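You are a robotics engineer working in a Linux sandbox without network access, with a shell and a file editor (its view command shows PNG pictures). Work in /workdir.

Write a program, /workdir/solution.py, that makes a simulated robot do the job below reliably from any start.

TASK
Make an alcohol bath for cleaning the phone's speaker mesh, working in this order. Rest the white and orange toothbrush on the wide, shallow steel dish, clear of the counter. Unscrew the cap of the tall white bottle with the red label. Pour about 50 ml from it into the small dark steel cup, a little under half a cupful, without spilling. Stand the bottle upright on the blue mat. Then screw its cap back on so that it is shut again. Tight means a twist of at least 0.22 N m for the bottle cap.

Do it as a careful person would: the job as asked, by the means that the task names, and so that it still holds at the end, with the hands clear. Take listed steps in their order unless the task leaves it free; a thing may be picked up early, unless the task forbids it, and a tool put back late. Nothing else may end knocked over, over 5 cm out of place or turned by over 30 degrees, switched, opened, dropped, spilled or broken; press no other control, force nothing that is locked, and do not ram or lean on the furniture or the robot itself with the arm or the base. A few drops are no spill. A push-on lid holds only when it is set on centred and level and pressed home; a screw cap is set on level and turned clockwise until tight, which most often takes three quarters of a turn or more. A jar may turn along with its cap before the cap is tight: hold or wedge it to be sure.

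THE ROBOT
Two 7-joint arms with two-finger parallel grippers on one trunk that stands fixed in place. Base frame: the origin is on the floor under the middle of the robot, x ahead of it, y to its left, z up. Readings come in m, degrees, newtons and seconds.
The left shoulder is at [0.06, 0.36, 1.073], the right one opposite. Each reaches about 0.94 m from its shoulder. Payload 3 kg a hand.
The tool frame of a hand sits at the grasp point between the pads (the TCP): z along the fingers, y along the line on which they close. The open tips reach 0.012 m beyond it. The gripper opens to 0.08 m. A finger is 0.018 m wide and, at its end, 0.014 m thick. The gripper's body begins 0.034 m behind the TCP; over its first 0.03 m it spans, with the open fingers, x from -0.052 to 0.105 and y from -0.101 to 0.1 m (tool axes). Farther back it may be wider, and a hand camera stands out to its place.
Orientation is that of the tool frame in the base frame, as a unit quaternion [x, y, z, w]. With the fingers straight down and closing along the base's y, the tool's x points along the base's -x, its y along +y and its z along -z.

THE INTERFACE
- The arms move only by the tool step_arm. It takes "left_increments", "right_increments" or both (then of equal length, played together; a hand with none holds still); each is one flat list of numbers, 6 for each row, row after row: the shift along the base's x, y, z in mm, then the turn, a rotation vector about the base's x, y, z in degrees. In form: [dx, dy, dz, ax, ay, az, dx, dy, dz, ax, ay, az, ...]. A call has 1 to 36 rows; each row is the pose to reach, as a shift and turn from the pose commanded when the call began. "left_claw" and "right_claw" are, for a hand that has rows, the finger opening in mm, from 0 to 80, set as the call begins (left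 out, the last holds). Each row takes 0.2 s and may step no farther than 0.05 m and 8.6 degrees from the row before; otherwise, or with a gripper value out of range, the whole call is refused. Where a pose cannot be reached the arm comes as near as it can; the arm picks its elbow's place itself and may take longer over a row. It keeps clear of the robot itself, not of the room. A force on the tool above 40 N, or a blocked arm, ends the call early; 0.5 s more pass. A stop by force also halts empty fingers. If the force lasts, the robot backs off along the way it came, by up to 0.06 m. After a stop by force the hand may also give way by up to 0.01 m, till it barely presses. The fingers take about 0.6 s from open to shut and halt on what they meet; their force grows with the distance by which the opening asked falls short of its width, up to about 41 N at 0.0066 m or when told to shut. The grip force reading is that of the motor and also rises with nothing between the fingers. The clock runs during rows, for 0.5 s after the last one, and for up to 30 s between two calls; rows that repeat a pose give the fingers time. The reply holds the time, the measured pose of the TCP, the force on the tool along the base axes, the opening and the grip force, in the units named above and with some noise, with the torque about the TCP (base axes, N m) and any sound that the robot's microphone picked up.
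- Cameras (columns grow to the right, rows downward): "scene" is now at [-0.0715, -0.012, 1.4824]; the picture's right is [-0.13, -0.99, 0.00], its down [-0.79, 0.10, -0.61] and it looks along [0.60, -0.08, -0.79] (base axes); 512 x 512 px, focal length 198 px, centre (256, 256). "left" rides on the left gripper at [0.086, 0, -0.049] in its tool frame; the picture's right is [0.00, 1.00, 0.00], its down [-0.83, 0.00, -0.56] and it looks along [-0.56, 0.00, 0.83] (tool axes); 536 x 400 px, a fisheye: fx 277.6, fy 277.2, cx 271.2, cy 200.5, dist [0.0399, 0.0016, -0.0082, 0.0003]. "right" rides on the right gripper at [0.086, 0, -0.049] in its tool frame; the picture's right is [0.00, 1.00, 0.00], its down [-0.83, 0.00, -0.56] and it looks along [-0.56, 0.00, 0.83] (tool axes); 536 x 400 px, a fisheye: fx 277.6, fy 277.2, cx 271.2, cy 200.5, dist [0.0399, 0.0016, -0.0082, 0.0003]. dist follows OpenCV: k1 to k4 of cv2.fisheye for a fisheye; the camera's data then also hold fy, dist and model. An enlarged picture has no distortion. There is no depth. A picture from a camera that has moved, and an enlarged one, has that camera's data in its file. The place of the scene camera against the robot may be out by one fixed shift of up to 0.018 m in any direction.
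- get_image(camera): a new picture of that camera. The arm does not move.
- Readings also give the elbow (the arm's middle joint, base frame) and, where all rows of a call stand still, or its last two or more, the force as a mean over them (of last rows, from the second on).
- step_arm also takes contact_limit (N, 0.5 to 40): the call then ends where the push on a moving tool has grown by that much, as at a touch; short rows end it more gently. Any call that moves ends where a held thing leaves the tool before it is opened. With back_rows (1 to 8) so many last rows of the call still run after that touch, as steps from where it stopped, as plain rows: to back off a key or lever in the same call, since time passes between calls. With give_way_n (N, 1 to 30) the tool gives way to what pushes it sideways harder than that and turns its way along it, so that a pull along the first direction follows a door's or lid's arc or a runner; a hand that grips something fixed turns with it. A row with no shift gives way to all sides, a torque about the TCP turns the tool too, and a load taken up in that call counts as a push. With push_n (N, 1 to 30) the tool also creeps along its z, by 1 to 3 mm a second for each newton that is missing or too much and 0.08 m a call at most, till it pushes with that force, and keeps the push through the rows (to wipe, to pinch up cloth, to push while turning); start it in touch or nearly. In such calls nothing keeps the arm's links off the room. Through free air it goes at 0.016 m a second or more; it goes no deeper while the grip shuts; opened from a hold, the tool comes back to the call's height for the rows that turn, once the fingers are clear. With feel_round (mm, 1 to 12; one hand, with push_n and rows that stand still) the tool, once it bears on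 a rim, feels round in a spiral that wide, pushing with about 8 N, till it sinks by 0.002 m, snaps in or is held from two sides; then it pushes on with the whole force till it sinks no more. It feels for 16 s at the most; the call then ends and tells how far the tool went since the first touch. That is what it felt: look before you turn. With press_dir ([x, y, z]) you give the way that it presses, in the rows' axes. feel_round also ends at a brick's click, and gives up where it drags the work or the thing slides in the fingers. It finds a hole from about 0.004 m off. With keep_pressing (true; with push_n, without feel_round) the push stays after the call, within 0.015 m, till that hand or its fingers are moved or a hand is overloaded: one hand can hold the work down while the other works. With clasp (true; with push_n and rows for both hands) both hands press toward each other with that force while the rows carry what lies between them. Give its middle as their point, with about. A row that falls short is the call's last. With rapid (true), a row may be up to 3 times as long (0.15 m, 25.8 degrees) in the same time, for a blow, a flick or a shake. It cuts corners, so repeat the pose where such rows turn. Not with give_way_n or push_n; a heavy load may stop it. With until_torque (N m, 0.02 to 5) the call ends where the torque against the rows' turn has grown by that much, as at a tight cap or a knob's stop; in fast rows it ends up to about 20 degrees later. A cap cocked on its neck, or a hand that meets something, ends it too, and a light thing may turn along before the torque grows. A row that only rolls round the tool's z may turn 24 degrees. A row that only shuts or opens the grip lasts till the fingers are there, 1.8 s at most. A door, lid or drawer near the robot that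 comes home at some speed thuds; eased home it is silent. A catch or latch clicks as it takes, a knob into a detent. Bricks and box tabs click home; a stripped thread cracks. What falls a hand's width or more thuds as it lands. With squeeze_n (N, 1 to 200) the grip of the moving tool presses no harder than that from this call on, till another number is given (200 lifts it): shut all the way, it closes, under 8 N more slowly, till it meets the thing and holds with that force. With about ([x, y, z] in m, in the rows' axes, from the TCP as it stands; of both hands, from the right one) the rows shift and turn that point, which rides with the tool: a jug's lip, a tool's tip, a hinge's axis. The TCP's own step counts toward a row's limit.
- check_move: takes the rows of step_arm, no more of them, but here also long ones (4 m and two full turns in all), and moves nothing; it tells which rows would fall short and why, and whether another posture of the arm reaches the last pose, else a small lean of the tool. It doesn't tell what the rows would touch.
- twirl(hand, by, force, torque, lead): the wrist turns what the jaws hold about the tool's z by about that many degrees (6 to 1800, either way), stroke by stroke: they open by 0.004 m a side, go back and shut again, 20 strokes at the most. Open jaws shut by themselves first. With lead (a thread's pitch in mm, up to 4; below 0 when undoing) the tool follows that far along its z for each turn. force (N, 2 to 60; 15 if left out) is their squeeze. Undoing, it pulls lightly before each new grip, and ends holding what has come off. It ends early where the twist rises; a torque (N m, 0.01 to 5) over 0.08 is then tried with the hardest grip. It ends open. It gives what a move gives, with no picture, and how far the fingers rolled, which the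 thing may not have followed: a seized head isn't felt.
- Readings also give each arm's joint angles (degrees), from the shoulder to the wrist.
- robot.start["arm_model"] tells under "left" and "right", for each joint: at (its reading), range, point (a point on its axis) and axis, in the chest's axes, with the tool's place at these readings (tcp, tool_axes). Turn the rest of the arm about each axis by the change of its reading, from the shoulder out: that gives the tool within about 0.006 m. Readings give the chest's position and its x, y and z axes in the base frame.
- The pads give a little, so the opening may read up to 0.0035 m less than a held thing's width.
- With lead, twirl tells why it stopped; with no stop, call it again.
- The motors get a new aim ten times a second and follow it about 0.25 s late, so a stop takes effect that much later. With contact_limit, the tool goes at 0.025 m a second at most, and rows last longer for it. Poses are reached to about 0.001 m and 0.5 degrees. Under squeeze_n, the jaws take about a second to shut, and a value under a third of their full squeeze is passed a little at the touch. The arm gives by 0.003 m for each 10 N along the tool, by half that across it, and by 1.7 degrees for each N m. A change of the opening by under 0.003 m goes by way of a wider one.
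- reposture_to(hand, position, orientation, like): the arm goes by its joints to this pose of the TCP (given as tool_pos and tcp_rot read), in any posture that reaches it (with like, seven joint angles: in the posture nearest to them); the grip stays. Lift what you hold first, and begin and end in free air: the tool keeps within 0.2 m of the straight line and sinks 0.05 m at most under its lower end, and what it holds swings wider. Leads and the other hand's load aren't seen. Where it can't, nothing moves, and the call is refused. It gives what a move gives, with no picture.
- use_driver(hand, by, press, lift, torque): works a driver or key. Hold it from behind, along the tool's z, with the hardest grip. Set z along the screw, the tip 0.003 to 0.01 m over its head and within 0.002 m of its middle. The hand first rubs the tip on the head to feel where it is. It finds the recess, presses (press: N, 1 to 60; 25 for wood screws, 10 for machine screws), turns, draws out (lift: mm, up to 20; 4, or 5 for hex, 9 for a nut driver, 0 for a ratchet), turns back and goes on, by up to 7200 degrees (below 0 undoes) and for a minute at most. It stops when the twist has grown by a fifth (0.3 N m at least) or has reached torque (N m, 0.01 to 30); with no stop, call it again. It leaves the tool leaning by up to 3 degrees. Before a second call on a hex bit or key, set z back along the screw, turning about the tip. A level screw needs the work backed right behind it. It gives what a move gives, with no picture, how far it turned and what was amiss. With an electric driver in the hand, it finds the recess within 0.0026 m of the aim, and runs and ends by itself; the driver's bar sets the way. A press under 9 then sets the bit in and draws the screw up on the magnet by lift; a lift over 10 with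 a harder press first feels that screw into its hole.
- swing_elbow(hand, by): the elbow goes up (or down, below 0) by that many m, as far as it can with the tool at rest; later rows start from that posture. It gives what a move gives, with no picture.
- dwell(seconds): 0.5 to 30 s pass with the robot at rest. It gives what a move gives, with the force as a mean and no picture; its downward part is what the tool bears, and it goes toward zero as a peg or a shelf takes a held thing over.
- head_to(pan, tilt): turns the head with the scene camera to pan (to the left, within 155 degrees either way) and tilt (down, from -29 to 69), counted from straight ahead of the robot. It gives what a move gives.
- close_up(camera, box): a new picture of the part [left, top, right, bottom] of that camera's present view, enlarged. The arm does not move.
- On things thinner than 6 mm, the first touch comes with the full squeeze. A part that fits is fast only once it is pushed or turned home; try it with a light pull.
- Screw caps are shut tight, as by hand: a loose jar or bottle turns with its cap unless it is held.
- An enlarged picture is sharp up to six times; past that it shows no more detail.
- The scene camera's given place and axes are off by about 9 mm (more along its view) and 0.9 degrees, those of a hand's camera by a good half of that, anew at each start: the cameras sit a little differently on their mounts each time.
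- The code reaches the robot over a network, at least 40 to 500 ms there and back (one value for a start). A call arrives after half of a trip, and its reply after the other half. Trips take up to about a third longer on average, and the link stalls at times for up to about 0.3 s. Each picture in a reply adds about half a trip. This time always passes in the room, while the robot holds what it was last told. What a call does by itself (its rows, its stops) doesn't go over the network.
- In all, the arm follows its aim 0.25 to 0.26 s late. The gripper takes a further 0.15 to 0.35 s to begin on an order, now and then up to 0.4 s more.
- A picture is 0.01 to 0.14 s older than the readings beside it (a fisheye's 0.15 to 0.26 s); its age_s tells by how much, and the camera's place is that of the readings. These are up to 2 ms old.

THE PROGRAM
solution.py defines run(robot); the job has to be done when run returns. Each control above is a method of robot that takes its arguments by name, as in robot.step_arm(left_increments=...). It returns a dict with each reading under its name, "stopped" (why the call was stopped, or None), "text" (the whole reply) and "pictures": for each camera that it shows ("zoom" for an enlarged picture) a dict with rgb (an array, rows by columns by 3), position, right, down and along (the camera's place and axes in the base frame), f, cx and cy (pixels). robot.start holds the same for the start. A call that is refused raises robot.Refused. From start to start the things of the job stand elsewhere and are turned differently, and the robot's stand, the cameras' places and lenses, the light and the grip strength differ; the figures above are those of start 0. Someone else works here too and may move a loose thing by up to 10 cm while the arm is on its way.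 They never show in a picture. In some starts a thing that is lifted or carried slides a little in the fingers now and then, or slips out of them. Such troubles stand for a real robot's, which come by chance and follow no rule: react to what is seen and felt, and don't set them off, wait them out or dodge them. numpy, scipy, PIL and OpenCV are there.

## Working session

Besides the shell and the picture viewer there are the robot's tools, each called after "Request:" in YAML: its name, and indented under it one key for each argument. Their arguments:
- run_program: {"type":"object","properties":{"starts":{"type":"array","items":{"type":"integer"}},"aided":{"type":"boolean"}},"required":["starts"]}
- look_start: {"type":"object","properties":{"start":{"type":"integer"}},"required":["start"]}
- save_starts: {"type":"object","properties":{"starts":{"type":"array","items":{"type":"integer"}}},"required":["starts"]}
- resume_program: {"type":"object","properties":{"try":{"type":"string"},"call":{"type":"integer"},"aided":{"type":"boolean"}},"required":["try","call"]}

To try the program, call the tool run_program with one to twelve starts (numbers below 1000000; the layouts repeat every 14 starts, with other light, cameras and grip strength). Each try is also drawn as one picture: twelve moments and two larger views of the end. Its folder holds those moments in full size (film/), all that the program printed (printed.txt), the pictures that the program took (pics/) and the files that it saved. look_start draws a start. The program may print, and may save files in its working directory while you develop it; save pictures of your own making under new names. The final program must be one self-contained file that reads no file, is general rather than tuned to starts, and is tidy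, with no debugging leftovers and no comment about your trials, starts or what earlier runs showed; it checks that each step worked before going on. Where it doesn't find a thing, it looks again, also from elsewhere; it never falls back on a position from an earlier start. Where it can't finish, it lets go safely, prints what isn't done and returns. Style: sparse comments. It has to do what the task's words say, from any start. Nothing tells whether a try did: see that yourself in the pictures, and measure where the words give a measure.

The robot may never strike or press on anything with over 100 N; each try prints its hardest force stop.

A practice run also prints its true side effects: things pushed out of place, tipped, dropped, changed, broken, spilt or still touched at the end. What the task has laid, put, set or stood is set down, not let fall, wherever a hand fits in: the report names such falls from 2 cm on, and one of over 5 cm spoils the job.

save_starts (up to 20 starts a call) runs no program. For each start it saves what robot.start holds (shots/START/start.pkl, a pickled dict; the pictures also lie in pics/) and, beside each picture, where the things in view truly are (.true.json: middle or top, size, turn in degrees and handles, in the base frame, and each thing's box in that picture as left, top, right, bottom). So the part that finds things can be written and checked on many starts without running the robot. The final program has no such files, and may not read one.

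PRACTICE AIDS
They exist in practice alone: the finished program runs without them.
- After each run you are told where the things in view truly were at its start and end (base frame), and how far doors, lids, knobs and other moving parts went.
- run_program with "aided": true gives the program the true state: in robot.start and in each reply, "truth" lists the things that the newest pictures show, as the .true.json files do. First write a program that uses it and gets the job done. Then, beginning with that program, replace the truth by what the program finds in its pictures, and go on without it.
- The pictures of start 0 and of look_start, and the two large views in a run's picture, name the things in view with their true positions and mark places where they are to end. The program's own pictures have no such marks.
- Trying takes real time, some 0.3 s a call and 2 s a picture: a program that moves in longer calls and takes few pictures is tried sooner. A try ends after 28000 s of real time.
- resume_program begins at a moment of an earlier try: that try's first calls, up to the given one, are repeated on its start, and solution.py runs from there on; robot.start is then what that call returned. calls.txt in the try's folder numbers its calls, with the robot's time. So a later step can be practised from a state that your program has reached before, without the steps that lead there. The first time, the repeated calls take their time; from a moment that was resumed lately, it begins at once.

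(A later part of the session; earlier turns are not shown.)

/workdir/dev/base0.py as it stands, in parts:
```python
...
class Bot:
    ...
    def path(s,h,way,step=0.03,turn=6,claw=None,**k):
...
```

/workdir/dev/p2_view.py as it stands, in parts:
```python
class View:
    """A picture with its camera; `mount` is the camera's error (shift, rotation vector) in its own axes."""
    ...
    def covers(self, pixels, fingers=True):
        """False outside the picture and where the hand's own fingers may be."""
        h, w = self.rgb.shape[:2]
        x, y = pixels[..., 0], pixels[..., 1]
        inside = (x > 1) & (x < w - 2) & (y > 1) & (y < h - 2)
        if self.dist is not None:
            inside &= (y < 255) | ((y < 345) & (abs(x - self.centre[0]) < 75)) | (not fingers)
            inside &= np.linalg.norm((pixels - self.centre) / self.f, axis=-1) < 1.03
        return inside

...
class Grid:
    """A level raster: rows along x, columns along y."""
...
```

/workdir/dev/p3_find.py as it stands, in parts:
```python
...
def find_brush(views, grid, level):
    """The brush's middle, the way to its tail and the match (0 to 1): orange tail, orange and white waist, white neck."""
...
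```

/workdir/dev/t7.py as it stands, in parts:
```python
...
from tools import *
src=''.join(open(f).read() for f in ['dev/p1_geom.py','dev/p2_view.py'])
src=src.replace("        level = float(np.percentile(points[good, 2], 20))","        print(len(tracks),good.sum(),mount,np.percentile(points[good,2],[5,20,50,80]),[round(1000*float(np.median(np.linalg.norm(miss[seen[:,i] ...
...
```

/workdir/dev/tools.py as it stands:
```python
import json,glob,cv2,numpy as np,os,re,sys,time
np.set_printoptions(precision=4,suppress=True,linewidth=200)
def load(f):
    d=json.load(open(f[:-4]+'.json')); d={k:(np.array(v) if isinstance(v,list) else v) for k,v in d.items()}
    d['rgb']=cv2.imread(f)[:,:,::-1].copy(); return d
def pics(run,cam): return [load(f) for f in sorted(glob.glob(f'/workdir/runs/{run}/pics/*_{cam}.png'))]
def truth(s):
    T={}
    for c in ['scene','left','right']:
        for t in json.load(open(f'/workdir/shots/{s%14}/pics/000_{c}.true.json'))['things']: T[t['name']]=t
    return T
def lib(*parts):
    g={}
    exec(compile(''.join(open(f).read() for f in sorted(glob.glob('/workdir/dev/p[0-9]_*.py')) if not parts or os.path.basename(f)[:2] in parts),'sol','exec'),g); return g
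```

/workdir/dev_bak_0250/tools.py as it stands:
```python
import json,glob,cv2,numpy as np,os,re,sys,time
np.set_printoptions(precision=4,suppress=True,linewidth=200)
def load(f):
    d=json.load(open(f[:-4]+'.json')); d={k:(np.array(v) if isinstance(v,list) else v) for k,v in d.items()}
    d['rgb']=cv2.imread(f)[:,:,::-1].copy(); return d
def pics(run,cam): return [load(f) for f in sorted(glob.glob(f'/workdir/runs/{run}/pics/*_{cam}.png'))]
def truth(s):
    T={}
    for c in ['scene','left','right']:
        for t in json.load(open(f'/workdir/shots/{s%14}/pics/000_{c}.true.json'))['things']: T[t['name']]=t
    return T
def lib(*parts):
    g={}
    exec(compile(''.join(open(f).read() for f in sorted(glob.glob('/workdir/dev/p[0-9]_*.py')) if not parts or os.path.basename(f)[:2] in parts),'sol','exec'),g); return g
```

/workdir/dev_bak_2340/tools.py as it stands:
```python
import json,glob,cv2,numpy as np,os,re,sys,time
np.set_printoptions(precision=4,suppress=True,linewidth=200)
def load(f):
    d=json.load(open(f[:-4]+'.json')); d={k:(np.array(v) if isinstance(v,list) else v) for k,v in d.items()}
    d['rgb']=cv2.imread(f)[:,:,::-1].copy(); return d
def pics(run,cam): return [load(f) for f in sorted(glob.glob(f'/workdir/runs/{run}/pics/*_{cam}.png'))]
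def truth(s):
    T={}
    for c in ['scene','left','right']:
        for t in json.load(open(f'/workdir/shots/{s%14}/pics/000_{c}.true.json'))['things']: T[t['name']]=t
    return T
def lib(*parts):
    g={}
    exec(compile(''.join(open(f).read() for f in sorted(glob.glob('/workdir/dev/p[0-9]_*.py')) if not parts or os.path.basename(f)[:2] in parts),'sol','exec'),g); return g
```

View /workdir/v/a.png

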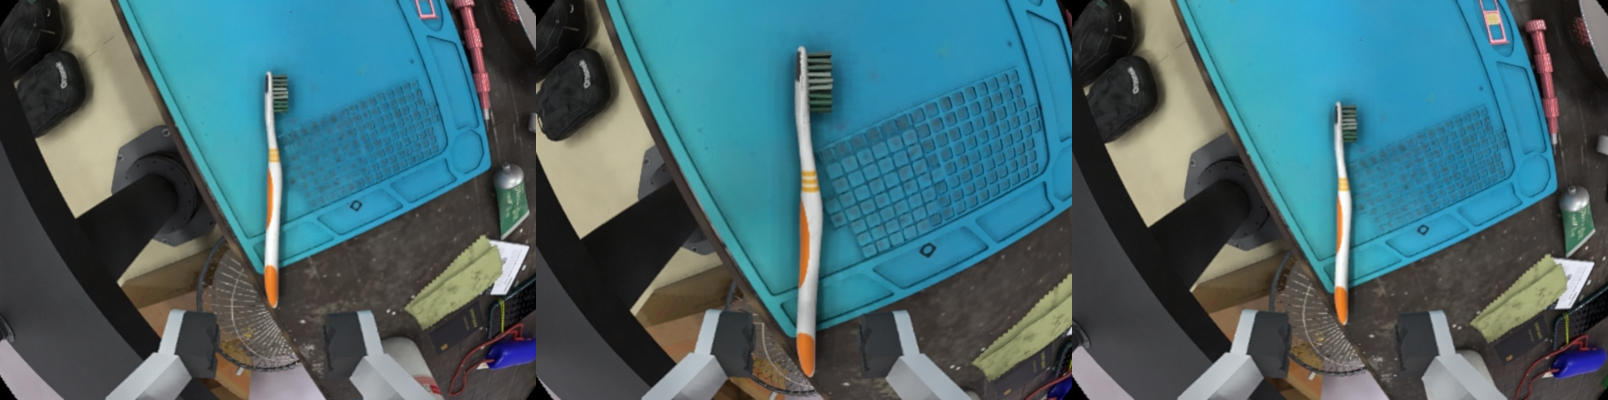

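```bash
cd /workdir && sed -i 's/((y < 345) \& (abs(x - self.centre\[0\]) < 75))/((y < 345) \& (abs(x - self.centre[0]) < 75)) | ((y < 385) \& (abs(x - self.centre[0]) < 45))/' dev/p2_view.py && python3 - <<'EOF'
s=open('dev/p2_view.py').read()
old=s[s.index("            inside &= (y < 255)"):s.index("            inside &= np.linalg.norm((pixels")]
s=s.replace(old,"            inside &= (y < np.interp(abs(x - self.centre[0]), [45, 46, 75, 76], [385, 345, 345, 255])) | (not fingers)\n")
open('dev/p2_view.py','w').write(s)
EOF
cat > dev/t16.py <<'EOF'
import sys; sys.path.insert(0,'dev')
from tools import *
g=lib('p1','p2','p3','p4'); globals().update(g)
for run in sorted(os.path.basename(d) for d in glob.glob('runs/02[0567]_*')+glob.glob('runs/019*')):
  txt=open(f'runs/{run}/printed.txt').read()
  m=re.findall(r'calibrate \(\[(.*?)\]',txt); mount=np.array(m[0].split(),float)
  c=np.array(truth(int(run.split('start')[1]))['toothbrush']['centre'])
  P=[d for d in pics(run,'left') if d['position'][2]<1.03 and np.hypot(*(d['position']-c)[:2])<0.12][:2]
  out=[]
  for d in P:
    mid,tail,s=find_brush([View(d,'left',mount)],Grid(c-0.22,c+0.22,0.0025),0.8); out.append(f"z{d['position'][2]:.2f} {((mid-c)[:2]*1000).round(1)} {s:.2f}")
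  print(run,*out)
EOF
python3 dev/t16.py
```

```text
019_start100 z1.01 [-2.9 -3.5] 0.78 z0.94 [-2.8 -4. ] 0.76
019_start101 z1.01 [-3.1 -5.1] 0.80 z0.94 [-2.6 -4.8] 0.74
019_start102 z1.01 [-3.4 -4.1] 0.81 z0.94 [-3.4 -4.7] 0.77
019_start103 z1.01 [-2.9 -3.4] 0.81 z0.94 [-2.4 -4.4] 0.77
019_start104 z1.01 [-2.7 -3.8] 0.81 z0.94 [-2.4 -4.6] 0.76
019_start105 z1.01 [-2.7 -4.2] 0.81 z0.94 [ -5.8 -11.1] 0.74
019_start106 z1.01 [-3.1 -3.5] 0.79 z0.94 [-2.4 -3.7] 0.75
019_start20 z1.01 [-3.1 -3.7] 0.79 z0.94 [-3.7 -5. ] 0.77
020_start107 z1.01 [-3.1 -3.6] 0.79 z0.94 [-2.6 -3.6] 0.76
020_start108 z1.01 [-3.4 -3. ] 0.76 z0.94 [-4.  -4.3] 0.72
020_start109 z1.01 [-2.3 -4.4] 0.80 z0.94 [-2.6 -5.2] 0.77
020_start110 z1.01 [-2.8 -4.7] 0.81 z0.94 [-2.9 -4.6] 0.76
025_start101 z1.01 [-3.1 -4.9] 0.80 z0.94 [-2.9 -4.4] 0.76
025_start103 z1.01 [-3.2 -3.5] 0.82 z0.94 [-3.2 -4.3] 0.78
025_start110 z1.01 [-3.1 -4.8] 0.81 z0.94 [-2.8 -4.7] 0.76
026_start111 z1.01 [-2.4 -4.5] 0.80 z0.94 [-2.7 -5.3] 0.76
026_start112 z1.01 [-2.8 -4.3] 0.81 z0.94 [-3.1 -5.2] 0.75
026_start113 z1.01 [-1.7 -3.2] 0.77 z0.94 [-1.9 -2.7] 0.72
026_start114 z1.01 [-3.5 -4.5] 0.80 z0.94 [-2.8 -4. ] 0.75
027_start115 z1.01 [-2.8 -3.2] 0.78 z0.94 [-2.7 -3.9] 0.76
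027_start116 z1.01 [-2.7 -4.2] 0.80 z0.94 [-3.4 -5. ] 0.75
027_start117 z1.00 [-2.  -2.3] 0.64 z1.01 [-3.2 -3.8] 0.79
027_start118 z1.01 [-3.4 -4.1] 0.82 z0.94 [-3.1 -4.3] 0.77
027_start119 z1.00 [-2.5 -3.2] 0.77 z0.94 [-2.2 -3.2] 0.73
027_start120 z1.01 [-2.6 -3.8] 0.81 z0.94 [-2.7 -4.8] 0.76
027_start121 z1.01 [-2.9 -3.6] 0.80 z0.94 [-2.7 -4. ] 0.76
027_start122 z1.01 [-3. -4.] 0.80 z0.94 [-2.7 -4.4] 0.75
027_start123 z1.01 [-3.4 -4.1] 0.80 z0.94 [-3.3 -4.1] 0.77
027_start124 z1.01 [-3.4 -4.3] 0.79 z0.94 [-2.8 -3.8] 0.76
027_start125 z1.01 [-2.9 -3.4] 0.80 z0.94 [-3.3 -4. ] 0.76
027_start126 z1.01 [-3.3 -4.2] 0.79 z0.94 [-2.8 -4.8] 0.76
```

```bash
cd /workdir && ls dev && cat mk.sh && wc -l dev/p*.py && cat dev/p6_job.py
```

```text
base0.py
cups.py
exp1.py
exp2.py
exp3.py
exp4.py
film2.py
flow.py
hooks1.py
inject.py
kin.py
log.py
p1_geom.py
p2_view.py
p3_find.py
p4_fit.py
p5_rig.py
p6_job.py
pf.py
pourfilm.py
resume.py
run1.py
run2.py
search1.py
sheet.py
stages.py
t1.py
t10.py
t11.py
t12.py
t13.py
t14.py
t15.py
t16.py
t2.py
t3.py
t4.py
t5.py
t6.py
t7.py
t8.py
t9.py
tail.py
tools.py
x_dose.py
x_pour.py
#!/bin/bash
cd /workdir; cat dev/p[0-9]_*.py "$@" > solution.py; [ $# -gt 0 ] && sed -i "s/^        self.poured = seen$/        print('POURED', round(seen, 1), round(felt, 1), round(self.full, 2), round(self.tilt, 2))\n&/" solution.py; python3 -c "import ast;ast.parse(open('solution.py').read())"; wc -l solution.py
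   81 dev/p1_geom.py
  166 dev/p2_view.py
  146 dev/p3_find.py
  140 dev/p4_fit.py
  134 dev/p5_rig.py
  680 dev/p6_job.py
   15 dev/pf.py
   12 dev/pourfilm.py
 1374 total
SHOULDERS = {'left': np.array([0.06, 0.36, 1.073]), 'right': np.array([0.06, -0.36, 1.073])}
AREAS = {'left': np.array([0.64, 0.12, 0.8]), 'right': np.array([0.60, -0.33, 0.8])}
BENCH = np.array([0.3, -0.75]), np.array([1.05, 0.45])
SURVEY = [(0.05, -0.03, -45, 8, 0.40), (0, 0.04, 0, -5, 0.48), (0.04, 0.04, 55, 8, 0.40),
          (-0.06, -0.02, 15, 30, 0.36), (0, 0, 0, 20, 0.43)]        # shift, yaw, lean, distance
SIDE_POSTURE = [-25, 20, 10, 140, 100, 80, 15]
LOW_HOLD, HIGH_HOLD = np.array([[-0.075, 0, 0.004], [-0.115, 0, 0.004]])    # the bottle's foot in the tool frame
CAP_REACH, CAP_GRIP, PITCH = 0.73, 0.004, 3
POUR_YAW, POUR_DIP, POUR_HEIGHT, OVER_CUP = 40, 20, 0.092, 0.062
DOSE, ML_WEIGHT = 50, 0.0077                                        # ml, and N for each
BRUSH_LEAN, MAT_YAW = 15, 75


class Bench(Rig):
    """Finds the things and keeps their last known places."""

    def __init__(self, robot):
        super().__init__(robot)
        self.level, self.place, self.tail = 0.8, {}, None
        self.views, self.outline, self.blue = [], None, None

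    def survey(self):
        views = {hand: [self.camera(hand)] for hand in AREAS}
        levels = {}
        for shift in (0, -0.06, 0.06):
            for dx, dy, yaw, lean, distance in SURVEY:
                self.go_both(*(viewpoint(area + [dx, dy + shift, 0], fingers_down(yaw, lean), distance)
                               for area in AREAS.values()))
                for hand in AREAS:
                    views[hand].insert(0, self.look(hand))
            for hand, area in AREAS.items():
                result = calibrate(views[hand], area, counter_level(views[hand], area))
                if result:
                    self.mount[hand], levels[hand] = result
            if len(levels) == 2 and abs(levels['left'] - levels['right']) < 0.004:
                break
        else:
            raise Trouble('the cameras could not be calibrated')
        self.level = (levels['left'] + levels['right']) / 2
        self.views = views['left'] + views['right']
        for name in ('mat', 'brush', 'dish', 'bottle', 'cup'):
            self.spot(name, self.views, *BENCH)

    def spot(self, name, views, low, high):
        """Notes the thing's place if the views show it within these bounds."""
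        found = getattr(self, 'spot_' + name)(views, low, high)
        if found is not None:
            self.place[name] = at_height(found, self.level)
        return found is not None

    def spot_mat(self, views, low, high):
        grid = Grid(low, high, 0.003)
        found = find_mat(views, grid, self.level)
        if found is None:
            return None
        self.outline, self.blue = found[0], (grid, found[1])
        return (self.outline.min(0) + self.outline.max(0)) / 2

    def spot_brush(self, views, low, high):
        middle, tail, score = find_brush(views, Grid(low - 0.08, high + 0.08, 0.0025), self.level)
        if score < 0.5:
            return None
        self.tail = tail
        return middle

    def spot_dish(self, views, low, high):
        centre, score = find_rings(views, Grid(low - 0.06, high + 0.06, 0.002), self.level + DISH_H, DISH_R)[0]
        return centre if score > 0.3 else None

    def spot_bottle(self, views, low, high):
        if 'bottle' in self.place:
            foot, share = fit_bottle(views, self.place['bottle'])
            if share > 0.33 and flat_distance(foot, self.place['bottle']) < 0.012:
                return foot
        foot, score = find_bottle(views, Grid(low, high, 0.005), self.level)
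        if score < 0.4:
            return None
        foot, share = fit_bottle(views, foot)
        return foot if share > 0.3 else None

    def spot_cup(self, views, low, high):
        for centre, score in find_rings(views, Grid(low - 0.03, high + 0.03, 0.0015), self.level + CUP_H, CUP_R, 4):
            rim = self.fit_rim(views[-1].hand, centre)[0] if score > 0.35 else None
            if rim is not None:
                return rim
        return None

    def fit_rim(self, hand, rim):
        """The middle of the cup's bright rim, if a close-up shows it about here, and that close-up."""
        view = self.zoom(hand, rim + 0.028 * UP, 0.15)
        rim, share = find_ring(view, rim, CUP_R, 'line', 0.009, moves=np.eye(3)[:2])
        return rim if share > 0.5 else None, view

    def glance(self, hand, name):
        """Looks for the thing round its last place without moving."""
        near, reach = self.place[name][:2], 0.28 if name == 'mat' else 0.14
        return self.spot(name, [self.look(hand)], near - reach, near + reach)

    def seek(self, hand, name):
        """Looks for the thing from several sides above its last place, then over the whole bench."""
        spots = [self.place[name]] if name in self.place else []
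        spots += [AREAS[hand] + [0, dy, 0] for dy in (0, -0.15, 0.15)]
        self.go(hand, (at_height(self.pose(hand)[0], max(self.pose(hand)[0][2], self.level + 0.27)), None))
        for target in spots:
            views = []
            for side in (0, 40, -40):
                yaw = bearing(target - SHOULDERS[hand]) + side
                self.follow(hand, [viewpoint(target, fingers_down(yaw, 8), 0.41)])
                views.append(self.look(hand))
                if len(views) > 1 and self.spot(name, views, target[:2] - 0.22, target[:2] + 0.22):
                    return
        raise Trouble(f'the {name} was not found')

    def refind(self, hand, name):
        if name not in self.place or not self.glance(hand, name):
            self.seek(hand, name)


class Job(Bench):
    def __init__(self, robot):
        super().__init__(robot)
        self.yaw, self.hold = None, None
        self.stand, self.sound_grip = None, False       # yaw and hold at which the bottle last stood
        self.tilt, self.raised, self.full, self.poured = 0, 0, None, 0

    def park(self):
        p = self.pose('left')[0]
        self.go('left', (at_height(p, max(p[2], self.level + 0.28)), None),
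                viewpoint(AREAS['left'] + [-0.04, 0.04, 0], fingers_down(-50, 12), 0.42))

    # The brush

    def lay_brush(self):
        for _ in range(5):
            for name in ('dish', 'brush'):
                if name not in self.place:
                    self.seek('left', name)
            if self.pick_brush():
                self.put_brush()
                if self.brush_on_dish():
                    return self.park()
            self.grip('left', 36)
            self.seek('left', 'brush')
        raise Trouble('the toothbrush would not stay on the dish')

    def brush_grip(self, rise):
        yaw = bearing(self.tail)
        yaw = yaw - 180 if 40 < yaw < 160 else yaw
        return self.place['brush'] + (0.0175 + rise) * UP, fingers_down(yaw, BRUSH_LEAN)

    def pick_brush(self):
        for _ in range(4):
            for rise in (0.12, 0.05):
                before = self.place['brush']
                self.go('left', self.brush_grip(rise), claw=36)
                if not self.glance('left', 'brush'):
                    return False
                if flat_distance(before, self.place['brush']) > 0.015:
                    break
            else:
                self.go('left', self.brush_grip(0.015), step=0.02)
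                self.follow('left', [self.brush_grip(-0.007)], step=0.0015, contact_limit=3)
                self.go('left', (self.pose('left')[0] + 0.002 * UP, None))
                return 0.003 < self.grip('left', 0) < 0.024
        return False

    def dish_grip(self, rise, slope):
        """One end of the brush on the dish's floor, the other over its far rim."""
        outward = bearing(self.place['dish'] - SHOULDERS['left'])
        point = self.place['dish'] + 0.032 * heading(outward) + (0.019 + 0.09 * np.sin(np.radians(slope)) + rise) * UP
        return point, fingers_down(outward + 180, BRUSH_LEAN + slope)

    def put_brush(self):
        self.follow('left', [(self.pose('left')[0] + 0.03 * UP, None)], step=0.01)
        for _ in range(4):
            before = self.place['dish']
            slope = 17 if flat_distance(before, SHOULDERS['left']) < 0.86 else 27
            p, r = self.dish_grip(0.04, slope)
            here = self.pose('left')[0]
            stopped = self.follow('left', [(at_height(0.8 * here + 0.2 * p, p[2]), None), (p, r)], step=0.025, spin=6)
            if self.width('left') < 0.003:
                return
            if stopped:
                raise Trouble(f'the toothbrush could not be brought to the dish ({stopped})')
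            self.refind('left', 'dish')
            if flat_distance(before, self.place['dish']) < 0.012:
                break
        else:
            raise Trouble('the dish did not stay in one place')
        self.follow('left', [self.dish_grip(0.02, slope)], step=0.01)
        self.follow('left', [self.dish_grip(-0.006, slope)], step=0.0015, contact_limit=2.5)
        self.grip('left', 36)
        self.go('left', (self.pose('left')[0] + 0.03 * UP, None), step=0.01)

    def brush_on_dish(self):
        views, dish = [], self.place['dish']
        self.go('left', (at_height(self.pose('left')[0], self.level + 0.13), None))
        for side in (-0.05, 0.05):
            outward = bearing(dish - SHOULDERS['left'])
            p, r = viewpoint(dish, fingers_down(outward + 180, 48), 0.25)
            self.follow('left', [(p + side * r[:, 1], r)])
            views.append(self.look('left'))
        self.spot('dish', views, dish[:2] - 0.14, dish[:2] + 0.14)
        area, height = orange_in_dish(views, self.place['dish'])
        return area > 0.00006 and height < 0.058

    # The bottle

    def side_grip(self, foot, back=0.0):
        r = fingers_level(self.yaw)
        return foot - r @ (self.hold + [0, 0, back]), r

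    def cup_in_way(self, foot, yaw):
        offset = self.place['cup'] - foot
        return offset @ heading(yaw) < 0.04 and abs(offset @ heading(yaw + 90)) < 0.15

    def easy_yaw(self, foot):
        """A way for the fingers that leaves the right wrist neither too near the shoulder nor too far."""
        return next((yaw for yaw in range(45, 90, 5)
                     if flat_distance(foot - 0.33 * heading(yaw), SHOULDERS['right']) > 0.27), 90)

    def take_bottle(self):
        self.refind('right', 'cup')
        self.refind('right', 'bottle')
        for _ in range(6):
            foot = self.place['bottle']
            self.yaw = self.easy_yaw(foot)
            self.hold = HIGH_HOLD if self.cup_in_way(foot, self.yaw) else LOW_HOLD
            above = at_height(self.side_grip(foot, 0.12)[0], self.level + 0.27)
            self.repose('right', above, fingers_down(self.yaw + 180, 70), SIDE_POSTURE)
            for back in (0.12, 0.065, 0):
                if not self.glance('right', 'bottle'):
                    self.back_out(0)
                    self.seek('right', 'bottle')
                    break
                if flat_distance(foot, self.place['bottle']) > 0.015:
                    self.back_out(0)
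                    break
                goal = self.side_grip(self.place['bottle'], back)
                if back:
                    self.go('right', goal, step=0.025, claw=80)
                else:
                    self.go('right', self.side_grip(self.place['bottle'], 0.055), step=0.01)
                    self.follow('right', [goal], step=0.006, contact_limit=3)
            else:
                if self.close_on_bottle():
                    return
                self.back_out(0.07)
        raise Trouble('the bottle could not be gripped')

    def close_on_bottle(self):
        self.grip('right', 0)
        self.stand, self.sound_grip = (self.yaw, self.hold), True
        return self.holds_bottle()

    def holds_bottle(self):
        return 0.066 < self.width('right') < 0.076

    def back_out(self, distance):
        self.grip('right', 80)
        p, r = self.pose('right')
        p = p - distance * r[:, 2]
        self.go('right', (p, r), (at_height(p, self.level + 0.27), r), step=0.025)

    def held_foot(self):
        p, r = self.pose('right')
        return p + r @ self.hold

    def work_spot(self):
        """A bare place on the counter where the left hand reaches the cap and the right one fits low."""
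        grid = Grid(*BENCH, 0.005)
        points = grid.points(self.level)
        rims = [self.place[name] + radius * spokes(UP, 12)
                for name, radius in (('bottle', BOTTLE_R + 0.006), ('cup', CUP_R), ('dish', DISH_R))]
        cost = 4 * clutter_map(self.views, grid, self.level) + np.linalg.norm(points - self.place['bottle'], axis=-1)
        cost += 50 * np.maximum(BOTTLE_R - depth_in(points, np.vstack([self.outline] + rims)), 0)
        cost += 50 * np.maximum(BOTTLE_R + 0.008 + depth_in(points, self.outline), 0)
        cost += 20 * np.maximum(np.linalg.norm((points - SHOULDERS['left'])[..., :2], axis=-1) - CAP_REACH, 0)
        for spot, _ in grid.peaks(-cost, self.level, 40, 0.008):
            for yaw in range(50, 20, -5):
                if not self.cup_in_way(spot, yaw) and flat_distance(spot, self.place['cup']) > 0.1:
                    return spot, yaw
        raise Trouble('there is no free place to open the bottle')

    def check_bottle(self):
        """Notes where the bottle sits in the fingers."""
        if not self.holds_bottle():
            raise Slipped('the bottle slipped out of the fingers')
        hold, score = fit_grip(self.look('right'), *self.pose('right'))
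        if score > 0.38:
            self.hold = hold
        if self.sound_grip and (-self.hold[0] > min(0.045 - self.stand[1][0], 0.135) or self.hold[2] > 0.0105):
            self.sound_grip = False
            raise Slipped('the bottle kept sliding in the fingers')

    def handle(self, step):
        """Does a step with the bottle, and begins it again with a new grip after a slip."""
        for attempt in range(6):
            try:
                if attempt and self.holds_bottle():
                    self.put_back()
                elif attempt:
                    self.place['bottle'] = at_height(self.held_foot(), self.level)
< truncated lines 362-396 >
...he bottle there high enough to clear the cup, and round the cup if that lies between."""
        self.tip_up()
        self.park()
        if self.held_foot()[2] < self.level + 0.02:
            self.lift(OVER_CUP)
        y = self.held_foot()[1]
        way = [self.place['cup'] + 0.125 * heading(a) + OVER_CUP * UP for a in (55, 0)]
        for spot in way if y > foot[1] else way[::-1]:
            if (spot[1] - y) * (foot[1] - spot[1]) > 0:
                self.carry(spot, POUR_YAW)
        self.carry(foot, yaw)

    def set_down(self, spot, hold):
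        """Stands the bottle on the spot below it, lets it settle on its foot and grips it again."""
        self.follow('right', [self.side_grip(spot - 0.03 * UP)], step=0.002, contact_limit=3)
        if self.wait(1) > 1.2:
            self.follow('right', [(self.pose('right')[0] - 0.004 * UP, None)], step=0.001, contact_limit=3)
        self.place['bottle'] = at_height(self.held_foot(), spot[2])
        self.grip('right', 80)
        self.hold = hold
        self.go('right', self.side_grip(self.place['bottle']), step=0.01)
        if not self.close_on_bottle():
            raise Slipped('the bottle was lost as it was set down')

    def put_back(self):
        spot, (yaw, hold), self.sound_grip = self.place['bottle'], self.stand, False
        if flat_distance(self.held_foot(), spot) > 0.02:
            self.travel(spot + 0.03 * UP, yaw)
        self.set_down(at_height(self.held_foot(), spot[2]), hold)

    def bring_near(self):
        spot, yaw = self.work_spot()
        self.lift(0.03)
        self.sound_grip = False
        self.carry(spot + 0.03 * UP, yaw)
        self.set_down(spot, LOW_HOLD)

    # The cap

    def find_top(self, height, radius, feature):
        """The middle of the cap or the mouth; looks from two opposite sides cancel the camera's error."""
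        centre = self.place['bottle'] + height * UP
        for rise in (0.055, 0.08):
            fits = []
            for yaw in (-210, -30) if wrist_yaw(self.pose('left')[1]) < -120 else (-30, -210):
                self.go('left', (centre + rise * UP, fingers_down(yaw)), step=0.03)
                fits.append(find_ring(self.zoom('left', centre, 0.07), centre, radius, feature, 0.012))
            found = [c for c, share in fits if share > 0.6 and abs(c[2] - centre[2]) < 0.006]
            if found and flat_distance(found[0], found[-1]) < 0.005:
                return np.mean(found, 0)
        return None

    def holds_cap(self):
        return 0.028 < self.width('left') < 0.036

    def unscrew(self):
        for _ in range(4):
            top = self.find_top(CAP_TOP, CAP_R, 'fall')
            if top is None:
                raise Trouble('the cap was not found on the bottle')
            self.go('left', (top + 0.02 * UP, None))
            self.follow('left', [(top - CAP_GRIP * UP, None)], step=0.003, contact_limit=4)
            self.call('twirl', hand='left', by=-900, force=40, lead=-PITCH)
            self.go('left', (self.pose('left')[0] + 0.05 * UP, None), step=0.005)
            if self.holds_cap():
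                return self.find_mouth_top()
            self.grip('left', 50)
        raise Trouble('the cap did not come off')

    def find_mouth_top(self):
        mouth = self.find_top(BOTTLE_H, MOUTH_R, 'rise')
        if mouth is None:
            raise Trouble('the open mouth was not seen')
        return mouth

    def open_bottle(self):
        self.take_bottle()
        self.handle(self.bring_near)
        self.go('left', (self.place['bottle'] + 0.28 * UP, fingers_down(-170)), claw=50)
        self.unscrew()

    def seat_cap(self, mouth):
        """Lowers the cap over the neck, feeling round for it if it lands on the rim."""
        r, rim = fingers_down(-120), mouth + (CAP_H - CAP_GRIP) * UP
        self.go('left', (mouth + 0.055 * UP, r), (rim + 0.008 * UP, r), step=0.02)
        for _ in range(5):
            if not self.holds_cap():
                raise Trouble('the cap slipped out of the fingers')
            self.trim('left', rim + 0.006 * UP, r)
            self.follow('left', [(rim - 0.014 * UP, r)], step=0.001, contact_limit=3)
            if self.pose('left')[0][2] > rim[2] - 0.007:
                self.call('step_arm', left_increments=[0] * 12, push_n=5, feel_round=4)
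            if self.pose('left')[0][2] < rim[2] - 0.007:
                break
        self.grip('left', 44)

    def screw_on(self, mouth):
        """True if the cap came tight and sits home."""
        self.seat_cap(mouth)
        shut = mouth + (CAP_TOP - BOTTLE_H) * UP
        self.follow('left', [(shut + (0.002 - CAP_GRIP) * UP, None)], step=0.002, contact_limit=3)
        for _ in range(2):
            reply = self.call('twirl', hand='left', by=1080, force=30, torque=0.35, lead=PITCH)
            tight = 'torque asked' in (reply['stopped'] or '')
            if tight:
                break
        self.grip('left', 55)
        self.go('left', (self.pose('left')[0] + 0.05 * UP, None), step=0.01)
        top = self.find_top(CAP_TOP, CAP_R, 'fall')
        return tight and top is not None and top[2] < shut[2] + 0.003

    def shut_bottle(self):
        self.go('left', (self.place['bottle'] + 0.28 * UP, None))
        mouth = self.find_mouth_top()
        for attempt in range(3):
            if self.screw_on(self.unscrew() if attempt else mouth):
                break
        else:
            raise Trouble('the cap would not sit home and tight')
        self.park()
        self.back_out(0.07)
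        if not self.glance('left', 'bottle') and not self.glance('right', 'bottle'):
            self.seek('left', 'bottle')
        if flat_distance(self.place['bottle'], mouth) > 0.03:
            raise Trouble('the bottle did not stay in its place')

    # The pour

    def watch_cup(self):
        """Takes the left camera to where it sees the cup's far wall; False if it does not see the cup."""
        for _ in range(3):
            cup = self.place['cup']
            far = flat_distance(cup, SHOULDERS['left'])
            yaw = bearing(cup - SHOULDERS['left']) - np.interp(far, [0.9, 1.05], [25, 8])
            away = max(far - 0.69, 0.3)
            r = fingers_down(yaw, -28)
            eye = cup - away * heading(yaw) + (CUP_H + 1.04 * away) * UP
            self.follow('left', [(eye - r @ CAMERA, r)])
            if not (self.read_cup() or self.glance('left', 'cup')):
                return False
            if flat_distance(cup, self.place['cup']) < 0.02:
                return True
        return False

    def read_cup(self):
        """A close-up of the cup and the lip above it, if the rim is still about where it was."""
        rim, view = self.fit_rim('left', self.place['cup'] + CUP_H * UP)
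        if rim is None:
            return None
        self.place['cup'] = at_height(rim, self.level)
        return view

    def pour_grip(self, tilt, back=0.0):
        """The bottle tipped to the left of the fingers; at no `back` its lip is low over the cup when level.

        The fingers dip as it tips, which keeps the gripper's body off the counter.
        """
        grip, depth, cosine = -self.hold[0], self.hold[2], np.cos(np.radians(tilt))
        along = (BOTTLE_H - grip - 0.004 + back) * heading(POUR_YAW + 90) + depth * heading(POUR_YAW)
        rise = self.raised + back + max((grip - 0.06) * cosine, (grip - BOTTLE_H) * cosine)
        r = turn(heading(POUR_YAW), -tilt) @ fingers_level(POUR_YAW + POUR_DIP * min(tilt / 60, 1))
        return self.place['cup'] - along + (POUR_HEIGHT + rise) * UP, r

    def find_mouth(self, view=None):
        """Notes where the mouth sits in the right hand, in case the bottle has slid or turned."""
        p, r = self.pose('right')
        mouth, reach = self.held_foot() + BOTTLE_H * r[:, 0], 0.008 if view else 0.03
        view = view or self.zoom('left', mouth, 0.11)
        mouth, share = find_ring(view, mouth, MOUTH_R, 'rise', reach, r[:, 0], r.T[[0, 2]])
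        if share > 0.4:
            self.hold = (mouth - p) @ r - [BOTTLE_H, 0, 0]
        return share > 0.4

    def on_aim(self, view):
        """True if the close-up shows the cup, and the mouth where it pours into it."""
        return bool(view) and self.find_mouth(view) and flat_distance(self.pour_grip(90)[0], self.pose('right')[0]) < 0.006

    def beside_cup(self, back=0.03):
        p, r = self.pour_grip(0, back)
        return at_height(p + r @ self.hold, self.level + OVER_CUP)

    def tip_up(self):
        upright = self.pose('right')[1][2, 0]
        if upright < 0.98:
            way = [self.pour_grip(60, 0.02)] if upright < 0.5 else []
            self.go('right', *way, self.pour_grip(0, 0.03), step=0.01, spin=4)
            self.check_bottle()

    def aim(self, tilt):
        """Tips the bottle to just short of pouring, checking cup and mouth on the way."""
        aside = 0.03
        for _ in range(6):
            self.tip_up()
            if not self.watch_cup():
                aside = min(aside + 0.06, 0.15)
                self.carry(self.beside_cup(aside), POUR_YAW)
                continue
            self.carry(self.beside_cup(), POUR_YAW)
            if not self.read_cup():
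                continue
            self.go('right', self.pour_grip(tilt - 12, 0.02), spin=4)
            self.check_bottle()
            if self.find_mouth() and self.read_cup():
                if self.follow('right', [self.pour_grip(tilt)], step=0.004, spin=2, contact_limit=4):
                    self.raised += 0.015
                    continue
                self.trim('right', *self.pour_grip(tilt))
                view = self.read_cup()
                if self.on_aim(view):
                    return view
        raise Trouble('the bottle could not be brought over the cup')

    def tip(self, tilt):
        self.call('step_arm', right_increments=self.rows('right', [self.pour_grip(tilt)]))

    def wall(self, view):
        return far_wall(view, self.place['cup'] + CUP_H * UP)

    def gauge(self, view, before):
        return max(cup_volume(before, self.wall(view)), self.poured)

    def weigh(self, seconds):
        """The millilitres that the bottle has lost."""
        return (self.full - self.wait(seconds)) / ML_WEIGHT

    def run_out(self, before):
        """Pours one helping and tips back; True if the bottle had stopped running by itself."""
        felt, levels, spent = [], [], False
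        self.go('right', self.pour_grip(self.tilt), spin=2)
        while not spent and self.tilt < 110:
            felt.append(self.weigh(1))
            view = self.read_cup()
            if not self.on_aim(view):
                break
            levels.append(max(self.gauge(view, before), np.mean(felt[-6:]) - 15 - 50 / len(felt)))
            if levels[-1] > DOSE - 1.5:
                break
            if len(levels) > 1 and max(levels) < 1:
                self.tilt, levels = self.tilt + 1.2, []
                self.tip(self.tilt)
            spent = len(levels) > 7 or len(levels) > 2 and np.ptp(levels[-3:]) < 2.6
        self.tip(self.tilt - 6)
        return spent

    def measure(self, before):
        """Notes the amount in the cup from its settled level, unless the bottle's weight says otherwise."""
        felt, view = self.weigh(8), self.read_cup()
        seen = self.gauge(view, before) if view else np.inf
        if seen > DOSE - 4 or abs(seen - felt) > 25:
            felt = (self.weigh(30) + self.weigh(30)) / 2
            seen = seen if abs(seen - felt) < 15 else felt
        self.poured = seen
        return view

    def fill_cup(self):
        if self.stand[1] is HIGH_HOLD:
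            self.bring_near()
        self.travel(self.beside_cup(), POUR_YAW)
        dry = float(np.interp(self.wait(5), [2.6, 5], [81, 40]))
        self.tilt, view = max(self.tilt, dry), None
        for _ in range(16):
            if not self.on_aim(view):
                before = self.wall(self.aim(dry))
            self.full = self.full or (self.wait(30) + self.wait(30)) / 2
            spent = self.run_out(before)
            view = self.measure(before)
            if self.poured > DOSE - 4:
                return
            if spent:
                self.tilt += np.clip((DOSE - self.poured) / 25, 0.3, 0.9)

    def pour(self):
        self.handle(self.fill_cup)
        if self.poured < DOSE - 15:
            raise Trouble(f'the cup holds only about {self.poured:.0f} ml')
        if self.poured > DOSE + 15:
            print('Not done right: too much was poured.')

    # The mat

    def mat_spot(self):
        grid, inside = self.blue
        points = grid.points(self.level)
        worth = np.minimum(inside, 0.055) - 0.15 * np.linalg.norm(points - self.place['mat'], axis=-1)
        worth += 0.5 * np.minimum(np.linalg.norm(points - self.place['dish'], axis=-1), 0.2)
        return grid.peaks(worth, self.level + MAT_H / 2, 1, 0.01)[0][0]

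    def bring_to_mat(self):
        self.tip_up()
        self.park()
        self.refind('left', 'mat')
        for _ in range(3):
            spot = self.mat_spot()
            self.travel(spot + 0.035 * UP, MAT_YAW)
            if self.glance('left', 'mat') and depth_in(spot, self.outline) > BOTTLE_R:
                return self.set_down(spot, LOW_HOLD)
        raise Trouble('no place on the mat was reached')

    def stand_bottle(self):
        self.handle(self.bring_to_mat)

    # Giving up

    def free_right(self):
        if self.holds_bottle():
            self.put_back()
        if self.pose('right')[0][2] < self.level + 0.2:
            self.back_out(0.07)

    def free_left(self):
        if self.state['left_finger_force'] > 10 and self.width('left') > 0.003:
            self.park()
            spot = self.place['mat'] + [-0.04, 0.11, 0]
            self.go('left', (spot + 0.28 * UP, fingers_down(-90)), (spot + 0.05 * UP, None), step=0.025)
            self.follow('left', [(spot, None)], step=0.002, contact_limit=3)
        self.grip('left', 55)
        self.park()

    def let_go(self):
        """Sets down what is held and clears the hands."""
        for free in (self.free_right, self.free_left):
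            try:
                free()
            except (Trouble, self.robot.Refused) as trouble:
                print(f'A hand could not be cleared: {trouble}.')


def run(robot):
    job = Job(robot)
    steps = [('finding the things', job.survey),
             ('resting the toothbrush on the dish', job.lay_brush),
             ('opening the bottle', job.open_bottle),
             ('pouring 50 ml into the cup', job.pour),
             ('standing the bottle on the mat', job.stand_bottle),
             ('shutting the bottle', job.shut_bottle)]
    for i, (_, step) in enumerate(steps):
        try:
            step()
        except (Trouble, robot.Refused) as trouble:
            job.let_go()
            print(f'Stopped: {trouble}. Not done: {", ".join(name for name, _ in steps[i:])}.')
            return
    print(f'Done: the cup holds about {job.poured:.0f} ml.')
```

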